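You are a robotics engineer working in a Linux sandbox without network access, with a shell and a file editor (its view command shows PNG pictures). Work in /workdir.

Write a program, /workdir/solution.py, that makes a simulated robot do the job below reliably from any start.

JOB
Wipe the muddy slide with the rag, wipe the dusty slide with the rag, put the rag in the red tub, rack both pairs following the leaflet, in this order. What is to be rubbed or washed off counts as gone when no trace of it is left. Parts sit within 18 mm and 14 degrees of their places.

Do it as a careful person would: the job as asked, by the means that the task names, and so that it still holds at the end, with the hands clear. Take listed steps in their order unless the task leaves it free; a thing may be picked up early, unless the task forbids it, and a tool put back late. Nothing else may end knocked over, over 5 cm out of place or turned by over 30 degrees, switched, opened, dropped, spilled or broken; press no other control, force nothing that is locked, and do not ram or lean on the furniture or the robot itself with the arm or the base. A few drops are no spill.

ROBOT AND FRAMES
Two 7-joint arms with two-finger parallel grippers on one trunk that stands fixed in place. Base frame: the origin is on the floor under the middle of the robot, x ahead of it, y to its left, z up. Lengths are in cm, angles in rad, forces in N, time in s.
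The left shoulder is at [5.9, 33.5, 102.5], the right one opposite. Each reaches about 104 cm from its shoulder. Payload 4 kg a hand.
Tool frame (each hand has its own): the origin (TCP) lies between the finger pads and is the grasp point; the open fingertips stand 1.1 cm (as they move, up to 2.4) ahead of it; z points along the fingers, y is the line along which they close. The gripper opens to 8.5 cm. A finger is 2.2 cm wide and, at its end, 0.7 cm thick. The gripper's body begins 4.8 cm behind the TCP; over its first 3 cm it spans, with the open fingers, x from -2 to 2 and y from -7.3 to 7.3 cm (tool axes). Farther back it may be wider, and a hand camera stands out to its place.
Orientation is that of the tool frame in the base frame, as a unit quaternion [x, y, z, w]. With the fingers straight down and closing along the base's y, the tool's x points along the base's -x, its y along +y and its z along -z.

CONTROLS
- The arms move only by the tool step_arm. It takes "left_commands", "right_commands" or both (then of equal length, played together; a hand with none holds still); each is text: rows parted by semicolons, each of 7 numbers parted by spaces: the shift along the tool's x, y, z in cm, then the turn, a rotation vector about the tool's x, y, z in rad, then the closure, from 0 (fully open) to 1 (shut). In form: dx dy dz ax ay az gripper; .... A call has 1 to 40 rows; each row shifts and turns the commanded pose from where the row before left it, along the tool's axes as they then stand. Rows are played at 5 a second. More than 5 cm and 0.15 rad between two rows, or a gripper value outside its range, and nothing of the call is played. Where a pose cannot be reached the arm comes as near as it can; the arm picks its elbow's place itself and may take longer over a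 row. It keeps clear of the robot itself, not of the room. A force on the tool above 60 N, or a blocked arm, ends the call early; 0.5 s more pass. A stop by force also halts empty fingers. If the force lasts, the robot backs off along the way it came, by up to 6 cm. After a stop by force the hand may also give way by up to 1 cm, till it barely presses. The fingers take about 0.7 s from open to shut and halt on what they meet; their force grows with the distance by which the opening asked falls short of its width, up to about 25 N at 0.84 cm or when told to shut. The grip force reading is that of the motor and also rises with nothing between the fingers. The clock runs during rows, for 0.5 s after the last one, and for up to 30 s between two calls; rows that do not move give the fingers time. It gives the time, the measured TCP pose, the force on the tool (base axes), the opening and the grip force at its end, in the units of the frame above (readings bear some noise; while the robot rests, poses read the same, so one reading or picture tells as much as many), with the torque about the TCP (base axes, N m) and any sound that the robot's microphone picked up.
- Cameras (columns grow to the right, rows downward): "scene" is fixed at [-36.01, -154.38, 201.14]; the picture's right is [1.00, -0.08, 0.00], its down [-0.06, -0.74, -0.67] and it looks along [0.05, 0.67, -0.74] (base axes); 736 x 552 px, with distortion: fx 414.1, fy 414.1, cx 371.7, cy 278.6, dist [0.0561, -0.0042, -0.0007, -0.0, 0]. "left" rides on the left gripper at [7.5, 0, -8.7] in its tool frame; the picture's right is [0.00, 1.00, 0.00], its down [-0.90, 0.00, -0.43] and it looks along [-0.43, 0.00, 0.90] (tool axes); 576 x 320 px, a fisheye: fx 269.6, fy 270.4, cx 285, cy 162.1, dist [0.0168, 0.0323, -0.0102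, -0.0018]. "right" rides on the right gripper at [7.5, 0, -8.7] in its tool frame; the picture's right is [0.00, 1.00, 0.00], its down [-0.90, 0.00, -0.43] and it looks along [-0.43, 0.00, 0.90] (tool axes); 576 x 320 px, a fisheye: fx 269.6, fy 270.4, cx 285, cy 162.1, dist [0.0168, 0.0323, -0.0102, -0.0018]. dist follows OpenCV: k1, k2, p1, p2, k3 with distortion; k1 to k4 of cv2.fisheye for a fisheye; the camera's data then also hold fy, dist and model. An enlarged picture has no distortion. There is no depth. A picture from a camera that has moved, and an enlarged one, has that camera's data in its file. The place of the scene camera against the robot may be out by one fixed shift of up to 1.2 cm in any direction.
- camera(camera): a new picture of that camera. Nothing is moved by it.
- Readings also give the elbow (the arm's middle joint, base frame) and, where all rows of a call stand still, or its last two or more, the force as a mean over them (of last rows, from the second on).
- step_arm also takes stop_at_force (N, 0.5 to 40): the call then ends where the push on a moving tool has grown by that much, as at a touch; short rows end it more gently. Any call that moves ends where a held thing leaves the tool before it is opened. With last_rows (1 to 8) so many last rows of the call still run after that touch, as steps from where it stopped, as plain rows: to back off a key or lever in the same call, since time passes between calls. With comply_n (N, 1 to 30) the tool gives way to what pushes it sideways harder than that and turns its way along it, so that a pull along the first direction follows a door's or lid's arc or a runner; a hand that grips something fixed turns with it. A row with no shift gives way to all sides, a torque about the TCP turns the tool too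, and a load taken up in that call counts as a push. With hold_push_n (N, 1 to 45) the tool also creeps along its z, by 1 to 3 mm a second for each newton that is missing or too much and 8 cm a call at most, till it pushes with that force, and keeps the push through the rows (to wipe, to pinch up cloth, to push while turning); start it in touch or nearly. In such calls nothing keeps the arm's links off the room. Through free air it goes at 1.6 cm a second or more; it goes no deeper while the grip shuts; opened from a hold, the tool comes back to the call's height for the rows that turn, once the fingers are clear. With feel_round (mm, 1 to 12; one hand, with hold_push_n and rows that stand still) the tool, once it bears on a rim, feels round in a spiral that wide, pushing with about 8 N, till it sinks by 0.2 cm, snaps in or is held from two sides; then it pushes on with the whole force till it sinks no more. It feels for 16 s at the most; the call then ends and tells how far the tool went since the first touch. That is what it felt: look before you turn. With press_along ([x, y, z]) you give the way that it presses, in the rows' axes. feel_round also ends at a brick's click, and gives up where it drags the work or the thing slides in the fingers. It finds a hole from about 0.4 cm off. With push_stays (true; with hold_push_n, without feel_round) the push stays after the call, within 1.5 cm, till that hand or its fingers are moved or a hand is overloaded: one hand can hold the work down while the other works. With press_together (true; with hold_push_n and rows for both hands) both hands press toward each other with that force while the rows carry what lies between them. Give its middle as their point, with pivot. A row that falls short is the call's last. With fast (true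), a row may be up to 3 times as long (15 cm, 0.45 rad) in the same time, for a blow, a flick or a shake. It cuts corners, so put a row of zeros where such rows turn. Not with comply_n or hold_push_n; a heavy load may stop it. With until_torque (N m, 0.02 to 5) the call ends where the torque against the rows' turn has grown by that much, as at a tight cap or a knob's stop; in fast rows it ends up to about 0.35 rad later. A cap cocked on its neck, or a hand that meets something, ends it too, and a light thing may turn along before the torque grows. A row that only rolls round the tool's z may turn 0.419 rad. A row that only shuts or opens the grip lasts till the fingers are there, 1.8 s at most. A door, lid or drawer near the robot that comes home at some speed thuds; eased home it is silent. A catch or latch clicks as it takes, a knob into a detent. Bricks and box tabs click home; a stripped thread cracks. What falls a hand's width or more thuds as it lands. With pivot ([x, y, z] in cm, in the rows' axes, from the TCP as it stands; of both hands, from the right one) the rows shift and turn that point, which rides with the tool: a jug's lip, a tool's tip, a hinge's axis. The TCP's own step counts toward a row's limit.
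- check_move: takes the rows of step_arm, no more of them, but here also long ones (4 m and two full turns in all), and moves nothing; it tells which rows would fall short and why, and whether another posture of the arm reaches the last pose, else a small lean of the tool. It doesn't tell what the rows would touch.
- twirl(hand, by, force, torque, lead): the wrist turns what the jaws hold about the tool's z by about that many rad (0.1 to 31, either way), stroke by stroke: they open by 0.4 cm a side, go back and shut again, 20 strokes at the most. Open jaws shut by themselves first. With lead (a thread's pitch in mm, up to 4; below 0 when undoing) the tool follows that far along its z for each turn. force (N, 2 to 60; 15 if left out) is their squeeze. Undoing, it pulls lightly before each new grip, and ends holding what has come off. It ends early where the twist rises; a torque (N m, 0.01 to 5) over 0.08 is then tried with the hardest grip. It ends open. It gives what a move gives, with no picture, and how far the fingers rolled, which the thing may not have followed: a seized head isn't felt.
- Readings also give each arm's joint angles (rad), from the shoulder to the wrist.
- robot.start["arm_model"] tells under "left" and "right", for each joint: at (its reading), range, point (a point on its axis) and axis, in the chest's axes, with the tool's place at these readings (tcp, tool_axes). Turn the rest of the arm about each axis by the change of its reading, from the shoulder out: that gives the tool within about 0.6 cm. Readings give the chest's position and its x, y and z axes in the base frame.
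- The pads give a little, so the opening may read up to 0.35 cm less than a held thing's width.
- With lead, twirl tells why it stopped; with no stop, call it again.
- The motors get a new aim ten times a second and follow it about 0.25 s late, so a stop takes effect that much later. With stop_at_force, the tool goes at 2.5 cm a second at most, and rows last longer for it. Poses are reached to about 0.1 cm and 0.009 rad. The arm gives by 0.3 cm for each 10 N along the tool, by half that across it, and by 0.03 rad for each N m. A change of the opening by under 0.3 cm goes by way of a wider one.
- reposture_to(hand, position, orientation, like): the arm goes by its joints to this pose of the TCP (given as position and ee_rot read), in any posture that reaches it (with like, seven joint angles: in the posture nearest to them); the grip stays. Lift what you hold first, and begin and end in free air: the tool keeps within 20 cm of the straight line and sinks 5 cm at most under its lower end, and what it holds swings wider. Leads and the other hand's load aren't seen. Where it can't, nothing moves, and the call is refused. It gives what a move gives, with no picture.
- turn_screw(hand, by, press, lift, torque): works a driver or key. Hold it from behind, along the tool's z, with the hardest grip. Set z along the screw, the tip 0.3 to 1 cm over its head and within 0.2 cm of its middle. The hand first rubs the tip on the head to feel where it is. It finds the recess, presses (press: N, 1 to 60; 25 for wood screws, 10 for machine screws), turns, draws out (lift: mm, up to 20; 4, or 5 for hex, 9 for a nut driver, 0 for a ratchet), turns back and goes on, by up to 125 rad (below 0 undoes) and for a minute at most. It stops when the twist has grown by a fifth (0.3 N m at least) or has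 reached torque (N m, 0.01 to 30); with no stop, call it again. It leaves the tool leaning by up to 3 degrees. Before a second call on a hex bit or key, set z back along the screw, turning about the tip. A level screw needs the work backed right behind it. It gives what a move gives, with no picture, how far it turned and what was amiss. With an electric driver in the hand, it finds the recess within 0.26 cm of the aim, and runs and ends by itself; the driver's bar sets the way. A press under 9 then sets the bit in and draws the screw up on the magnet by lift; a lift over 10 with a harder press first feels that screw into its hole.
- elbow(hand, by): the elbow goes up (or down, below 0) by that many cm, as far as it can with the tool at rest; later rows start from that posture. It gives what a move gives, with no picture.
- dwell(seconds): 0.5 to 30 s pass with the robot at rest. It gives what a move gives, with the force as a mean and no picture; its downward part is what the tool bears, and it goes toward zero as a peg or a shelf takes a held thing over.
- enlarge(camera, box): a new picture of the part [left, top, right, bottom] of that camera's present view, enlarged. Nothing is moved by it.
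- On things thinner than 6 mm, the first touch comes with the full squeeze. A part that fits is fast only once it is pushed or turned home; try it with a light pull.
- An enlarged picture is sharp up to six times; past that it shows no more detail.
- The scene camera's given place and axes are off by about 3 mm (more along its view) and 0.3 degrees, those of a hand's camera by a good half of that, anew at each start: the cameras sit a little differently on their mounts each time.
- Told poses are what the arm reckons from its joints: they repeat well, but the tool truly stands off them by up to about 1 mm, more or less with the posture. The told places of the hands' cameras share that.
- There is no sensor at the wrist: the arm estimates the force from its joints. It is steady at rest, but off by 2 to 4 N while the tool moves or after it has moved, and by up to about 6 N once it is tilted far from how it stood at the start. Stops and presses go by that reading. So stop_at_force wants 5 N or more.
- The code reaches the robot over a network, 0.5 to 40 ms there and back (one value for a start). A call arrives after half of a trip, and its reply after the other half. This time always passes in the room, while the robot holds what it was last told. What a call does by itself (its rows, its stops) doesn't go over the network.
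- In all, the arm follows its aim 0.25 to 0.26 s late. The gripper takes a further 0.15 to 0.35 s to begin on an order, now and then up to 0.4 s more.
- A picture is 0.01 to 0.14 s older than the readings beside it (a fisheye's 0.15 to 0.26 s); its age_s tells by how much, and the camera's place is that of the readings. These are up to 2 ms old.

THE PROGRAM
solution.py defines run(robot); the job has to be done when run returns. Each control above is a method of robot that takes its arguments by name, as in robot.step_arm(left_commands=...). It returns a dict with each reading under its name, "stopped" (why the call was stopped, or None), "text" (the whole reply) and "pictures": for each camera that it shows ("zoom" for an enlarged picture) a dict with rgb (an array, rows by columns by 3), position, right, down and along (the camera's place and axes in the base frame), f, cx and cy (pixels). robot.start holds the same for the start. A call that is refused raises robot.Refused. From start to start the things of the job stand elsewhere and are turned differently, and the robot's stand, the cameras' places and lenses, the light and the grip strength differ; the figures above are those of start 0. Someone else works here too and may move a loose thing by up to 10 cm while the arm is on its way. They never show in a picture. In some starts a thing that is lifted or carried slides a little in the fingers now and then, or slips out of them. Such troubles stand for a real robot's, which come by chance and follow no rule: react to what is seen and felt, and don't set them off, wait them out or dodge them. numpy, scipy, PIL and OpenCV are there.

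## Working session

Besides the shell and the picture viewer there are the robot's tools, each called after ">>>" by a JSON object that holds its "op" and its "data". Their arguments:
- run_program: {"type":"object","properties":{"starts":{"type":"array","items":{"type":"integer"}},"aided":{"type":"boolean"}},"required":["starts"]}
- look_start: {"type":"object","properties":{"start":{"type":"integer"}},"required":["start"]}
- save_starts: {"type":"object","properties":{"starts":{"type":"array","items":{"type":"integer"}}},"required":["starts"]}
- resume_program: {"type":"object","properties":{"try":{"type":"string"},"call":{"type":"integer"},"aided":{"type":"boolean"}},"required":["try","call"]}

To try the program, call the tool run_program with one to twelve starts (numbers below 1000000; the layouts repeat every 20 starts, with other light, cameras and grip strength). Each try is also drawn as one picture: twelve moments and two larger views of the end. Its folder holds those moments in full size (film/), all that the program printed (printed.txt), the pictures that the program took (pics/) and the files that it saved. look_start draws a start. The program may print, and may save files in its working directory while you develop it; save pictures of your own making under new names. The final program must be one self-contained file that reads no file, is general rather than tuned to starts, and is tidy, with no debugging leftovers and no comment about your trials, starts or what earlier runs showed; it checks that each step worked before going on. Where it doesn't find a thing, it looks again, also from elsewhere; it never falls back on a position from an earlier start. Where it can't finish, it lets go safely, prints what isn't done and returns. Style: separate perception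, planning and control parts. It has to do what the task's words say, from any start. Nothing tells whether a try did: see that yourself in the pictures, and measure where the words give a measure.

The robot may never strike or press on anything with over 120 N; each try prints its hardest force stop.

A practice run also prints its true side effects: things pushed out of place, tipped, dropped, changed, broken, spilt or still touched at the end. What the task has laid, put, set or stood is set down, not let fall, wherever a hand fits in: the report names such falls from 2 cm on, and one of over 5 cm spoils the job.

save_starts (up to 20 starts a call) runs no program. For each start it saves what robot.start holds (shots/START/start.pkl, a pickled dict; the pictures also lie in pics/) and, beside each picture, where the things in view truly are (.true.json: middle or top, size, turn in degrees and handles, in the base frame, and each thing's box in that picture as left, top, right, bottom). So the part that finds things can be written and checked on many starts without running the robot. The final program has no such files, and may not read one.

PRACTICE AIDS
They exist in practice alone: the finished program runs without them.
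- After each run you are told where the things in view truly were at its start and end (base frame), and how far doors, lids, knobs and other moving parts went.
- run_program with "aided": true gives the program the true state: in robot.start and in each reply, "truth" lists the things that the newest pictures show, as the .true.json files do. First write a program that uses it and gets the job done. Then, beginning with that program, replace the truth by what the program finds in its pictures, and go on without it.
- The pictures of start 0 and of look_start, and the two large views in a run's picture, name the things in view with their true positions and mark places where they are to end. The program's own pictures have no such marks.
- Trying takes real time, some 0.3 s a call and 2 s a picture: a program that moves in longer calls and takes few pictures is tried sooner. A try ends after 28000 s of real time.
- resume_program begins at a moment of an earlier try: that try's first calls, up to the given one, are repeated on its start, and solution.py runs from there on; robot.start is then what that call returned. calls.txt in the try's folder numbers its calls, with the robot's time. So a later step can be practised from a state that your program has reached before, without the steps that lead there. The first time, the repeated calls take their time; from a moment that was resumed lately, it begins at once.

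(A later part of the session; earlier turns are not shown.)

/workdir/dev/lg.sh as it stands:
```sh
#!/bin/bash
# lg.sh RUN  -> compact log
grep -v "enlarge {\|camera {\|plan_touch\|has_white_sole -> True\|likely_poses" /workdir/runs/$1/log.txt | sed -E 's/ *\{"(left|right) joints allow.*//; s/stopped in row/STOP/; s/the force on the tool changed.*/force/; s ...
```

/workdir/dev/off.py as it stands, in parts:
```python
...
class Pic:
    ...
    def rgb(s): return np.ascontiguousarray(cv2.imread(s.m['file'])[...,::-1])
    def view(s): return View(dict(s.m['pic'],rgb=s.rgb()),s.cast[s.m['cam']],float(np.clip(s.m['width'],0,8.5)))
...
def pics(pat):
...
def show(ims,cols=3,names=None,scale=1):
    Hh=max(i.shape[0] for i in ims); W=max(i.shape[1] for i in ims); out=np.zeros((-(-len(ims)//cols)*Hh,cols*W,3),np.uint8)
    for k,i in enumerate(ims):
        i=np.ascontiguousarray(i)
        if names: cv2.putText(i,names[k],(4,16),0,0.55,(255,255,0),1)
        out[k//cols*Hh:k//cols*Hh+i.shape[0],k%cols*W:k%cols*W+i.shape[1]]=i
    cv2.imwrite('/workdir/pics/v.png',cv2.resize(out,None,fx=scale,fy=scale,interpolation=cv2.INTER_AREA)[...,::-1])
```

```bash
cd /workdir/dev; grep -v "enlarge {\|camera {\|plan_touch\|has_white\|likely\|plan_carry" ../runs/010_start4/log.txt | awk '/>> rack . 1/{f=1} f' | head -42 | sed -E 's/^ +//' | cut -c1-260; ./lg.sh 010_start10 | grep -B4 "left the tool" | cut -c1-170
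```

```text
>> rack . 1
23 t29 move/_dropping l 8 (60.45,3.50,104.91 y0.1 s12) F [-1.6, -0.5, 0.2] w 8.52 0.2 q [0.5, 0.6, -0.1, 1.0, 0.2, 1.4, -0.6] ez 136.3  
identify -> [stand (65.95,3.56,74.00 y-0.1 s0) m0.82 s0.99 c0.98 ERR [-0.05  0.06 -0.  ] -0.1 tilt 0]  [0.1s]
plan_transfer -> transfer left (-2.20,0.40,2.50 y0.0 s0) w5.39 o7.6 c-3.20  [0.4s]
25 t32 move/_dropping l 8 (37.10,1.66,95.92 y1.7 s12) F [-1.1, 0.4, -0.3] w 8.52 0.1 q [0.8, 0.3, -0.1, 1.8, 0.3, 0.9, -1.1] ez 142.41  
identify -> [left slide (42.56,1.68,74.00 y2.1 s0) m0.95 s1.00 c0.93 ERR [-0.14  0.08 -0.  ] 0.1 tilt 0]  [0.1s]
TRUTH left slide [46.7, -1.2, 76.8] 1.0 0 
27 t34 move/_dropping l 5 (40.34,1.96,83.86 y2.1 s0) F [-0.8, -0.8, 1.7] w 7.64 0.0 q [0.6, 0.6, -0.2, 1.7, 0.1, 0.8, -0.9] ez 136.8  
28 t36 lower/_dropping l 8 (40.38,1.99,81.03 y1.9 s0) F [-1.3, -0.2, 2.4] w 7.64 0.1 q [0.6, 0.7, -0.2, 1.8, 0.1, 0.7, -0.9] ez 135.6  
lower -> 0.03  [0.0s]
align -> [left slide (41.39,2.53,74.00 y-14.7 s0) m0.11 s1.00 c0.09 ERR [-5.31  3.73 -0.  ] -15.7 tilt 0]  [0.0s]
30 t38 move/_dropping l 5 (40.35,2.03,89.02 y1.9 s0) F [-2.2, -1.6, -1.1] w 7.64 0.1 q [0.6, 0.5, -0.2, 1.7, 0.1, 0.9, -0.9] ez 138.7  
>> rack . 1
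31 t40 move/_dropping l 8 (60.57,3.66,104.85 y0.1 s12) F [-1.8, -0.4, -0.8] w 8.52 0.0 q [0.5, 0.6, -0.1, 1.0, 0.2, 1.4, -0.6] ez 136.2  
identify -> [stand (65.94,3.57,74.00 y-0.1 s0) m0.83 s0.99 c0.97 ERR [-0.06  0.07 -0.  ] -0.1 tilt 0]  [0.1s]
plan_transfer -> transfer left (-2.20,0.40,2.50 y0.0 s0) w5.39 o7.6 c-3.20  [0.4s]
33 t43 move/_dropping l 8 (37.06,1.49,95.79 y1.8 s12) F [-0.7, -1.6, 1.4] w 8.52 0.0 q [0.8, 0.3, -0.1, 1.8, 0.3, 0.9, -1.1] ez 142.41  
identify -> [right slide (46.66,-0.57,74.00 y-176.9 s0) m0.55 s0.81 c0.49 ERR [  4.66 -22.17  -0.  ] -175.9 tilt 0]  [0.1s]
identify -> [left slide (46.56,-1.12,74.00 y0.9 s0) m0.88 s0.40 c0.91 ERR [-0.14  0.08 -0.  ] -0.1 tilt 0]  [0.1s]
37 t44 move/_dropping l 3 (41.10,-1.37,95.85 y2.3 s12) F [-2.8, 1.4, 0.8] w 8.52 0.1 q [0.8, 0.4, -0.1, 1.6, 0.3, 1.0, -1.1] ez 140.8  
identify -> [left slide (46.59,-1.16,74.00 y0.5 s0) m0.94 s1.00 c0.92 ERR [-0.11  0.04 -0.  ] -0.5 tilt 0]  [0.1s]
>> rack . 1
39 t47 move/_dropping l 7 (60.50,3.63,104.91 y0.1 s12) F [-1.2, -1.8, 1.4] w 8.52 0.0 q [0.5, 0.6, -0.1, 1.0, 0.2, 1.4, -0.6] ez 136.2  
identify -> [stand (65.93,3.58,74.00 y-0.1 s0) m0.83 s0.99 c0.98 ERR [-0.07  0.08 -0.  ] -0.1 tilt 0]  [0.1s]
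plan_transfer -> transfer left (-2.20,0.40,2.50 y0.0 s0) w5.39 o7.6 c-3.20  [0.4s]
41 t49 move/_dropping l 7 (41.06,-1.27,95.92 y0.1 s12) F [-1.4, -1.0, -0.5] w 8.52 0.1 q [0.8, 0.4, -0.1, 1.6, 0.3, 1.0, -1.0] ez 140.89  
identify -> [left slide (46.60,-1.21,74.00 y0.6 s0) m0.96 s1.00 c0.92 ERR [-0.1  -0.01 -0.  ] -0.4 tilt 0]  [0.1s]
43 t51 move/_dropping l 5 (44.51,-0.82,83.94 y0.5 s0) F [-3.3, -0.3, 2.0] w 7.64 0.1 q [0.6, 0.7, -0.2, 1.6, 0.1, 0.9, -0.8] ez 134.69  
44 t53 lower/_dropping l 8 (44.36,-0.84,80.95 y0.5 s0) F [-2.0, -0.8, 2.6] w 7.64 0.1 q [0.6, 0.8, -0.2, 1.6, 0.2, 0.8, -0.9] ez 133.32  
lower -> -0.05  [0.0s]
align -> [left slide (46.85,-1.18,74.00 y-0.1 s0) m0.85 s0.81 c0.90 ERR [ 0.15  0.02 -0.  ] -1.1 tilt 0]  [0.0s]
46 t55 lower/_dropping l 11 (44.39,-0.80,79.69 y0.9 s0) F [-1.9, 1.4, 2.3] w 7.64 0.1 q [0.6, 0.8, -0.2, 1.6, 0.2, 0.8, -0.9] ez 132.71 stopped in row 5 (left hand): the force on the tool changed by as much as was asked; the commanded pose now lies on the row'
lower -> 3.19  [0.0s]
47 t57 move/_dropping l 5 (44.36,-0.83,89.00 y0.9 s0) F [-3.2, -0.4, -0.5] w 7.64 0.1 q [0.6, 0.6, -0.2, 1.5, 0.1, 1.0, -0.8] ez 136.4  
>> rack . 1
48 t59 move/_dropping l 7 (60.52,3.58,104.88 y-0.0 s12) F [-1.4, 0.3, -0.1] w 8.52 0.0 q [0.5, 0.6, -0.1, 1.0, 0.2, 1.4, -0.6] ez 136.2  
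identify -> [stand (65.88,3.59,74.00 y-0.1 s0) m0.82 s0.99 c0.98 ERR [-0.12  0.09 -0.  ] -0.1 tilt 0]  [0.2s]
plan_transfer -> transfer left (-2.20,0.40,2.50 y0.0 s0) w5.39 o7.6 c-3.20  [0.5s]
50 t62 move/_dropping l 7 (41.04,-1.32,95.85 y0.5 s12) F [-1.3, -0.7, 0.8] w 8.52 0.0 q [0.8, 0.4, -0.1, 1.6, 0.3, 1.0, -1.1] ez 140.91  
identify -> [left slide (46.60,-1.16,74.00 y0.6 s0) m0.95 s1.00 c0.92 ERR [-0.1   0.04 -0.  ] -0.4 tilt 0]  [0.1s]
52 t63 move/_dropping l 5 (44.47,-0.74,83.98 y0.7 s0) F [-0.8, -0.9, 1.5] w 7.64 0.0 q [0.6, 0.7, -0.2, 1.6, 0.2, 0.9, -0.9] ez 134.61  
53 t66 lower/_dropping l 8 (44.38,-0.86,80.95 y0.7 s0) F [-1.8, -1.8, 1.0] w 7.64 0.2 q [0.6, 0.8, -0.2, 1.6, 0.2, 0.8, -0.9] ez 133.19  
51 t76 lower/_dropping l 12 (50.67,33.95,76.52 y159.5 s5) F [0.5, 1.6, 0.6] w 7.6 0.0 
 lower -> -0.07
52 t78 set_fingers/_dropping l 4 (50.67,33.93,76.54 y159.5 s5) F [0.7, -0.6, -0.6] w 5.34 36.1 
 TRUTH right slide [49.1, 34.1, 76.8] 161.0 0 
54 t80 move/_dropping l 22 (50.85,34.06,79.60 y129.9 s4) F [0.6, -0.7, -0.1] w 0.0 26.8 STOP 9 (left hand): the held thing left the tool; the commanded pose is now the me
--
68 t102 lower/_dropping l 11 (51.26,33.66,76.57 y161.6 s5) F [-0.8, -0.3, 1.5] w 7.6 0.0 
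 lower -> -0.02
69 t104 set_fingers/_dropping l 4 (51.25,33.65,76.58 y161.3 s5) F [-0.2, -0.8, 0.9] w 5.38 37.0 
 TRUTH right slide [49.4, 33.9, 76.8] 163.0 0 
71 t106 move/_dropping l 39 (51.23,33.74,85.60 y153.1 s4) F [-0.8, -0.3, 0.9] w 0.0 27.0 STOP 8 (left hand): the held thing left the tool; the commanded pose is now the m
--
100 t159 lower/_dropping l 11 (51.56,20.48,76.94 y-1.4 s15) F [1.0, -1.3, 1.0] w 7.92 0.0 
 lower -> 0.03
101 t161 set_fingers/_dropping l 4 (51.55,20.54,76.98 y-1.5 s15) F [1.1, -1.5, 0.4] w 5.73 36.7 
 TRUTH left clog [48.6, 18.6, 76.6] 92.0 0 
103 t165 move/_dropping l 21 (49.52,14.58,82.86 y-99.4 s2) F [-0.7, -0.2, 0.9] w 0.0 28.7 STOP 21 (left hand): the held thing left the tool; the commanded pose is now the
```

```bash
cd /workdir/dev; ./lg.sh 010_start4 | awk '/>> survey/{f=1} /^23 /{f=0} f' | cut -c1-170; grep -h "likely\|white" ../runs/010_start4/log.txt | head -8 | cut -c1-220; cat > t9.py <<'E'
from off import *
ims=[];names=[]
for p in pics('010_start4'):
    if 7<p.n<23 and 'dist' in p.m['pic'] or p.n==45: ims.append(p.rgb()); names.append(p.name); ims.append(np.dstack([(p.view().images['white']*255).astype(np.uint8)]*3)); names.append('white')
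show(ims,2,names,1.2)
E
python t9.py
```

```text
 >> survey . ( stand, tub, left slide, right slide, left clog, right clog)
7 t19 move/_dropping l 12 (56.52,5.03,111.75 y-0.0 s12) F [-1.2, -0.8, 0.3] w 8.52 0.1 
 identify -> [stand (65.90,3.60,74.00 y-0.1 s0) m0.83 s1.00 c1.00 ERR [-0.1 0.1 -0. ] -0.1 tilt 0]
 identify -> [tub (66.29,-26.82,74.00 y0.0 s0) m0.95 s1.00 c1.00 ERR [-0.21 0.18 0. ] 0.0 tilt None]
 identify -> [left slide (42.61,1.71,74.00 y2.0 s0) m0.93 s1.00 c0.95 ERR [-0.09 0.11 -0. ] -0.0 tilt 0]
 identify -> [right slide (41.95,21.84,74.00 y-0.9 s0) m0.99 s0.66 c1.00 ERR [-0.05 0.24 -0. ] 0.1 tilt 0]
 identify -> [left clog (43.25,-11.61,74.00 y150.5 s0) m0.25 s0.62 c0.87 ERR [ 0.55 -23.91 -0.05] -27.5 tilt 0]
 identify -> [right clog (40.31,-7.68,74.00 y-99.7 s0) m0.19 s0.85 c0.61 ERR [-3.79 0.92 -0.05] 75.3 tilt 0]
 identify -> [left clog (42.59,12.41,74.00 y177.7 s0) m0.95 s1.00 c0.90 ERR [-0.11 0.11 -0.05] -0.3 tilt 0]
 identify -> [right clog (25.82,-5.87,74.00 y9.0 s0) m0.17 s1.00 c0.79 ERR [-18.28 2.73 -0.05] -176.0 tilt 0]
17 t25 move/_dropping l 7 (44.50,25.08,111.88 y0.1 s12) F [-0.4, -1.1, 2.4] w 8.52 0.1 
 identify -> [left clog (40.07,-9.03,74.00 y92.2 s0) m0.15 s0.68 c0.28 ERR [ -2.63 -21.33 -0.05] -85.8 tilt 0]
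 identify -> [right clog (40.43,-13.70,74.00 y102.2 s0) m0.27 s0.40 c0.72 ERR [-3.67 -5.1 -0.05] -82.8 tilt 0]
 identify -> [left clog (42.52,12.42,74.00 y177.9 s0) m0.92 s1.00 c0.89 ERR [-0.18 0.12 -0.05] -0.1 tilt 0]
 identify -> [right clog (42.41,11.97,74.00 y170.0 s0) m0.71 s0.78 c0.91 ERR [-1.69 20.57 -0.05] -15.0 tilt 0]
 survey -> None
 >> rack . 1
 >> survey . (left slide)
99 t126 move/_dropping l 4 (56.50,5.06,111.86 y0.1 s12) F [-1.1, 0.0, -0.6] w 8.52 0.1 
 identify -> [right slide (41.96,21.85,74.00 y-0.9 s0) m0.99 s0.66 c0.99 ERR [-0.04 0.25 -0. ] 0.1 tilt 0]
 identify -> [left slide (47.45,0.21,74.00 y-3.9 s0) m0.93 s1.00 c0.95 ERR [-0.05 0.11 -0. ] -0.9 tilt 0]
 survey -> None
103 t129 move/_dropping l 7 (41.90,0.11,95.92 y0.1 s12) F [-0.3, 0.4, 0.5] w 8.52 0.1 
 identify -> [left slide (47.42,0.12,74.00 y-4.0 s0) m0.96 s1.00 c0.92 ERR [-0.08 0.02 -0. ] -1.0 tilt 0]
 plan_transfer -> transfer left (-2.20,0.40,2.50 y0.0 s0) w5.39 o7.6 c-3.20
105 t131 move/_dropping l 2 (42.07,0.55,95.82 y-4.2 s12) F [-1.1, -2.4, 0.3] w 8.52 0.2 
 identify -> [left slide (47.39,0.21,74.00 y-3.9 s0) m0.95 s1.00 c0.92 ERR [-0.11 0.11 -0. ] -0.9 tilt 0]
 plan_carry -> ((45.22,0.76,84.50 y-3.9 s0), (60.36,16.28,84.50 y-0.1 s0))
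107 t133 move/_dropping l 5 (45.10,0.73,84.02 y-3.7 s0) F [-1.3, -0.7, -0.1] w 7.64 0.1 
108 t135 lower/_dropping l 9 (45.25,0.83,81.00 y-3.7 s0) F [-0.5, -1.2, -0.5] w 7.64 0.0 
 lower -> -0.00
 align -> [left slide (47.65,0.17,74.00 y-4.4 s0) m0.87 s0.81 c0.91 ERR [ 0.15 0.07 -0. ] -1.4 tilt 0]
110 t138 lower/_dropping l 12 (45.28,0.73,76.50 y-4.1 s0) F [-0.6, -1.6, 1.6] w 7.64 0.0 
 lower -> -0.00
111 t140 set_fingers/_dropping l 4 (45.27,0.70,76.52 y-4.0 s0) F [-1.3, -1.2, 0.6] w 5.36 23.7 
 TRUTH left slide [47.2, 0.5, 76.8] -7.0 0 
113 t143 move/_dropping l 10 (54.69,10.43,84.47 y-2.1 s0) F [-1.6, -2.0, 0.7] w 6.56 0.0 
DROPPED at row 6 of 14
114 t144 move/_dropping l 4 (54.64,10.39,89.02 y-1.5 s0) F [-2.6, -0.6, 0.5] w 6.56 0.0 
 >> rack . 3
116 t146 move/_dropping l 6 (60.43,3.50,104.90 y-0.2 s12) F [-0.3, 0.7, -0.2] w 8.52 0.0 
 identify -> [stand (65.90,3.60,74.00 y-0.1 s0) m0.83 s0.99 c0.98 ERR [-0.1 0.1 -0. ] -0.1 tilt 0]
 >> survey . (left slide)
118 t148 move/_dropping l 4 (56.47,5.01,111.82 y0.2 s12) F [-1.2, -1.9, 0.1] w 8.52 0.0 
 identify -> [right slide (41.94,21.81,74.00 y-1.0 s0) m0.99 s0.66 c1.00 ERR [-0.06 0.21 -0. ] 0.0 tilt 0]
 identify -> [left slide (47.09,0.54,74.00 y-7.2 s0) m0.95 s1.00 c0.95 ERR [-0.11 0.04 -0. ] -0.2 tilt 0]
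 survey -> None
122 t150 move/_dropping l 7 (41.61,0.59,95.93 y-0.2 s12) F [-0.1, -0.3, 1.3] w 8.52 0.2 
 identify -> [left slide (47.05,0.51,74.00 y-7.1 s0) m0.95 s1.00 c0.91 ERR [-0.15 0.01 -0. ] -0.1 tilt 0]
 plan_transfer -> transfer left (-2.20,0.40,2.50 y0.0 s0) w5.39 o7.6 c-3.20
124 t152 move/_dropping l 3 (41.61,1.21,95.90 y-7.2 s12) F [-2.1, -2.1, 1.1] w 8.52 0.0 
 identify -> [left slide (47.10,0.55,74.00 y-7.1 s0) m0.96 s1.00 c0.92 ERR [-0.1 0.05 -0. ] -0.1 tilt 0]
 plan_carry -> ((44.97,1.21,84.50 y-7.1 s0), (60.38,16.30,84.50 y-0.1 s0))
126 t154 move/_dropping l 5 (44.96,1.19,83.92 y-6.8 s0) F [-2.0, -0.8, -1.2] w 7.64 0.1 
127 t156 lower/_dropping l 8 (44.99,1.17,81.06 y-7.3 s0) F [-1.8, 0.5, 1.6] w 7.64 0.0 
 lower -> 0.06
 align -> [left slide (47.29,0.54,74.00 y-7.7 s0) m0.86 s0.82 c0.92 ERR [ 0.09 0.04 -0. ] -0.7 tilt 0]
129 t159 lower/_dropping l 12 (44.97,1.25,76.44 y-7.3 s0) F [-1.2, -2.0, 2.7] w 7.64 0.0 
 lower -> -0.06
 TRUTH left slide [47.2, 0.7, 76.8] -8.0 0 
130 t161 set_fingers/_dropping l 4 (44.95,1.25,76.53 y-7.0 s0) F [-2.0, -0.6, 1.5] w 5.36 23.9 
 TRUTH left slide [62.9, 16.0, 84.3] -3.0 3 
132 t165 move/_dropping l 14 (60.42,16.33,84.41 y-0.5 s0) F [-2.5, -2.3, 0.5] w 5.28 22.7 
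 slide_in_fingers -> 0.30
 align -> [stand (65.92,3.76,74.00 y0.0 s0) m0.54 s0.47 c0.50 ERR [-0.08 0.26 -0. ] 0.0 tilt 0]
 TRUTH left slide [64.5, 16.1, 84.3] -2.0 3 
134 t166 move/_dropping l 2 (61.99,16.42,84.47 y0.1 s0) F [-3.2, -2.1, -0.3] w 5.28 22.4 
 TRUTH left slide [64.6, 16.2, 81.6] -2.0 2 
135 t168 lower/_dropping l 13 (62.12,16.55,81.73 y0.1 s0) F [-2.9, -1.8, 0.2] w 5.28 22.8 STOP 7 (left hand): force
 lower -> 0.63
 TRUTH left slide [64.5, 16.2, 81.4] -2.0 0 
136 t170 set_fingers/_dropping l 4 (62.12,16.54,81.84 y0.1 s0) F [-1.5, -1.3, 0.6] w 6.2 0.1 
137 t172 move/_dropping l 5 (62.11,16.51,89.00 y0.1 s0) F [0.0, -0.5, -0.4] w 6.2 0.1 
 rack -> False
 >> rack . 3
 plan_transfer -> transfer right (-5.62,-0.12,2.67 y0.0 s10) w5.35 o7.2 c-2.62
138 t175 move/_dropping l 11 (49.91,51.92,101.03 y0.1 s14) F [0.0, -1.2, 0.4] w 6.2 0.1 
139 t179 move/_dropping r 19 (36.40,21.92,95.83 y-0.8 s12) F [0.5, 0.2, -0.3] w 8.52 0.1 
 identify -> [right slide (42.04,21.58,74.00 y-0.1 s0) m0.79 s1.00 c0.90 ERR [ 0.04 -0.02 -0. ] 0.9 tilt 0]
 plan_carry -> ((36.42,21.47,88.67 y-0.1 s10), (56.94,7.89,88.67 y-0.1 s10))
141 t181 move/_dropping r 5 (36.51,21.44,84.18 y-0.3 s10) F [1.1, -0.3, -1.4] w 7.24 0.1 
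142 t184 lower/_dropping r 9 (36.37,21.50,81.17 y-0.3 s10) F [1.6, -0.3, 0.1] w 7.2 0.0 
 lower -> 0.00
 align -> [right slide (42.37,21.49,74.00 y-0.9 s0) m0.84 s0.76 c0.95 ERR [ 0.37 -0.11 -0. ] 0.1 tilt 0]
144 t186 lower/_dropping r 12 (36.43,21.47,76.68 y0.0 s10) F [-0.1, 0.7, -0.4] w 7.2 0.1 
 lower -> 0.01
145 t188 set_fingers/_dropping r 4 (36.42,21.48,76.69 y0.0 s10) F [-0.9, 0.6, 0.4] w 5.24 23.3 
 TRUTH right slide [62.8, 8.3, 88.6] 2.0 2 
147 t192 move/_dropping r 16 (56.99,7.88,88.66 y0.0 s10) F [-0.4, -0.7, -0.5] w 5.16 21.0 
 slide_in_fingers -> 0.10
 align -> [stand (66.08,3.07,74.00 y-0.1 s0) m0.51 s0.37 c0.36 ERR [ 0.08 -0.43 -0. ] -0.1 tilt 0]
 TRUTH right slide [64.8, 7.8, 88.5] 2.0 2 
149 t193 move/_dropping r 2 (59.05,7.44,88.59 y0.0 s10) F [-0.6, 0.1, -1.2] w 5.16 21.5 
 TRUTH right slide [64.6, 7.8, 81.4] 2.0 0 
150 t198 lower/_dropping r 21 (58.90,7.42,81.31 y-0.1 s10) F [-0.4, 0.8, 1.1] w 5.16 21.2 STOP 20 (right hand): force
 lower -> 0.04
151 t200 set_fingers/_dropping r 4 (58.91,7.42,81.31 y-0.1 s10) F [-0.5, 0.6, -0.3] w 6.04 0.0 
152 t201 move/_dropping r 5 (58.95,7.31,89.06 y-0.1 s10) F [0.8, 1.3, -2.1] w 6.04 0.0 
 rack -> False
 >> rack . 3
 plan_transfer -> transfer right (-1.90,0.38,2.74 y0.0 s5) w5.86 o8.1 c-2.70
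153 t204 move/_dropping r 9 (39.27,7.99,95.91 y51.2 s12) F [0.0, -0.1, -0.4] w 8.52 0.0 
 identify -> [left clog (42.56,12.15,74.00 y177.8 s0) m0.89 s1.00 c0.91 ERR [-0.14 -0.15 -0.05] -0.2 tilt 0]
 plan_carry -> ((44.44,11.70,80.74 y177.8 s5), (44.35,-0.24,80.74 y-0.1 s5), (44.35,-0.24,84.74 y-0.1 s5), (60.85,-0.27,84.74 y-0.1 s5))
155 t209 move/_dropping r 22 (44.45,11.82,84.21 y177.7 s5) F [0.0, 1.3, -0.1] w 8.12 0.1 
156 t212 lower/_dropping r 8 (44.44,11.68,81.23 y177.7 s5) F [-0.2, 1.3, -0.3] w 8.12 0.1 
 lower -> -0.01
 align -> [left clog (42.37,12.08,74.00 y177.6 s0) m0.76 s1.00 c0.86 ERR [-0.33 -0.22 -0.05] -0.4 tilt 0]
158 t214 lower/_dropping r 11 (44.39,11.69,76.72 y178.2 s5) F [0.1, 0.1, 0.2] w 8.12 0.0 
 lower -> -0.02
 TRUTH left clog [42.7, 12.1, 76.6] 178.0 0 
159 t216 set_fingers/_dropping r 4 (44.39,11.73,76.83 y178.2 s5) F [0.2, -0.8, -0.1] w 6.0 23.8 
 TRUTH left clog [62.6, -0.5, 84.5] -1.0 0 
161 t224 move/_dropping r 37 (60.85,-0.32,84.71 y-0.2 s5) F [-0.4, 1.9, 1.0] w 6.0 23.7 
 slide_in_fingers -> -0.10
 align -> [stand (65.86,3.85,74.00 y0.4 s0) m0.40 s0.30 c0.31 ERR [-0.14 0.35 -0. ] 0.4 tilt 0]
 TRUTH left clog [64.6, -0.5, 84.4] 0.0 1 
163 t226 move/_dropping r 2 (62.88,-0.34,84.64 y-0.1 s5) F [-0.7, 1.5, 0.6] w 6.0 24.1 
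 TRUTH left clog [64.7, -0.3, 81.2] 0.0 0 
164 t228 lower/_dropping r 13 (62.95,-0.22,81.40 y-0.1 s5) F [-1.6, 1.1, -0.3] w 6.0 23.8 STOP 13 (right hand): force
 lower -> 0.06
165 t230 set_fingers/_dropping r 4 (62.95,-0.21,81.40 y-0.1 s5) F [-1.4, 1.5, -0.8] w 6.88 0.0 
166 t232 move/_dropping r 5 (63.00,-0.29,88.95 y-0.1 s5) F [0.5, 0.8, -0.1] w 6.88 0.0 
 rack -> True
 >> rack . 4
 >> survey . (right clog)
167 t234 move/_dropping r 8 (50.08,4.93,110.48 y0.0 s22) F [0.6, 1.9, -0.7] w 8.52 0.1 
 identify -> [left clog (64.66,-0.38,78.60 y-0.2 s0) m0.88 s1.00 c0.87 ERR [-0.04 -0.08 -0.05] -0.2 tilt 0]
 identify -> [right clog (44.23,-9.17,74.00 y-176.0 s0) m0.96 s0.76 c0.84 ERR [ 0.13 -0.07 -0.05] -0.0 tilt 0]
 survey -> None
171 t237 move/_dropping r 7 (38.87,-9.14,95.84 y-0.0 s12) F [1.3, 0.1, -1.4] w 8.52 0.1 
 identify -> [right clog (43.94,-9.27,74.00 y-176.4 s0) m0.87 s1.00 c0.90 ERR [-0.16 -0.17 -0.05] -0.4 tilt 0]
 plan_transfer -> transfer left (-3.51,-0.27,2.91 y0.0 s15) w5.68 o7.9 c-2.99
173 t240 move/_dropping r 9 (50.07,-35.21,101.01 y0.0 s14) F [-0.5, 0.9, 0.9] w 8.52 0.2 
174 t244 move/_dropping l 16 (40.24,-5.26,95.95 y-48.3 s12) F [-0.1, -1.5, 0.7] w 8.48 0.1 
 identify -> [right clog (44.12,-8.96,74.00 y-176.7 s0) m0.93 s1.00 c0.92 ERR [ 0.02 0.14 -0.05] -0.7 tilt 0]
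 plan_carry -> ((47.61,-8.49,82.91 y-176.7 s15), (42.73,-8.83,82.91 y-0.1 s15), (42.73,-8.83,84.91 y-0.1 s15), (59.23,-8.86,84.91 y-0.1 s15))
176 t245 move/_dropping r 2 (50.08,-38.84,101.00 y-0.0 s14) F [-1.4, 1.0, 0.0] w 8.52 0.1 
177 t250 move/_dropping l 23 (47.62,-8.38,84.40 y-176.2 s15) F [-1.2, -1.6, -0.2] w 7.88 0.0 
178 t252 lower/_dropping l 8 (47.66,-8.51,81.38 y-176.9 s15) F [-0.9, -1.5, 1.1] w 7.88 0.0 
 lower -> -0.03
 align -> [right clog (44.09,-9.33,74.00 y-176.7 s0) m0.95 s1.00 c0.94 ERR [-0.01 -0.23 -0.05] -0.7 tilt 0]
180 t255 lower/_dropping l 11 (47.60,-8.59,76.97 y-176.9 s15) F [-0.4, -2.3, -0.2] w 7.88 0.0 
 lower -> 0.06
181 t257 set_fingers/_dropping l 4 (47.59,-8.57,76.97 y-176.5 s15) F [-1.0, -1.0, 0.8] w 5.72 23.7 
 TRUTH right clog [46.4, -9.0, 82.5] -6.0 2 
183 t264 move/_dropping l 30 (42.86,-8.85,82.97 y-7.1 s14) F [-0.8, -1.3, -1.1] w 5.72 24.1 
 TRUTH right clog [54.0, -8.3, 80.1] 1.0 31 
184 t266 move/_dropping l 9 (59.27,-8.68,84.80 y0.0 s15) F [-2.2, -0.6, 0.3] w 6.92 0.0 
DROPPED at row 36 of 39
185 t267 move/_dropping l 4 (59.26,-8.71,89.05 y0.0 s15) F [-1.4, -1.5, -1.2] w 6.92 0.0 
187 t269 move/_dropping l 5 (48.47,-8.31,98.95 y0.0 s12) F [-1.3, -3.0, -1.4] w 8.52 0.1 
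190 t270 move/_dropping l 3 (48.50,-0.80,97.98 y0.1 s12) F [0.5, -1.1, -1.0] w 8.52 0.1 
193 t272 move/_dropping r 3 (49.98,-45.84,101.00 y0.2 s14) F [0.0, -0.2, -0.1] w 8.52 0.1 
194 t273 move/_dropping l 5 (48.59,-15.81,97.96 y0.0 s12) F [-0.9, -1.6, 1.6] w 8.52 0.1 
197 t275 move/_dropping l 4 (42.33,-8.32,95.97 y0.3 s32) F [1.0, -1.3, -0.3] w 8.52 0.1 
200 t276 move/_dropping l 3 (42.73,-15.79,94.99 y0.2 s32) F [0.2, -2.5, 0.1] w 8.52 0.1 
203 t278 move/_dropping l 5 (42.89,-0.73,95.00 y-0.4 s32) F [-1.0, -1.2, 1.4] w 8.52 0.2 
206 t281 move/_dropping l 13 (49.85,44.89,101.08 y0.0 s14) F [-1.8, -1.8, -0.8] w 8.52 0.1 
207 t282 move/_dropping r 2 (50.01,-45.05,100.94 y0.2 s14) F [0.2, 0.6, 0.4] w 8.52 0.0 
     likely_poses -> ((66.10,3.70,74.00 y0.0 s0), (66.10,-4.40,74.00 y0.0 s0))  [0.4s]
     likely_poses -> ((66.10,-26.90,74.00 y0.0 s0))  [0.2s]
     likely_poses -> ((42.70,1.90,74.00 y0.0 s0), (41.80,21.70,74.00 y0.0 s0), (62.50,42.40,74.00 y0.0 s0), (49.90,2.80,74.00 y-170.0 s0))  [0.4s]
     has_white_sole -> True  [0.0s]
     has_white_sole -> True  [0.0s]
     likely_poses -> ((42.70,-11.60,74.00 y140.0 s0), (40.90,-5.30,74.00 y-100.0 s0), (42.70,12.70,74.00 y-170.0 s0), (25.60,-6.20,74.00 y0.0 s0))  [0.7s]
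     likely_poses -> ((40.60,-5.10,74.00 y-100.0 s0), (40.60,-13.20,74.00 y100.0 s0), (42.40,12.00,74.00 y170.0 s0), (36.10,13.80,74.00 y-20.0 s0))  [0.8s]
     has_white_sole -> True  [0.0s]
```

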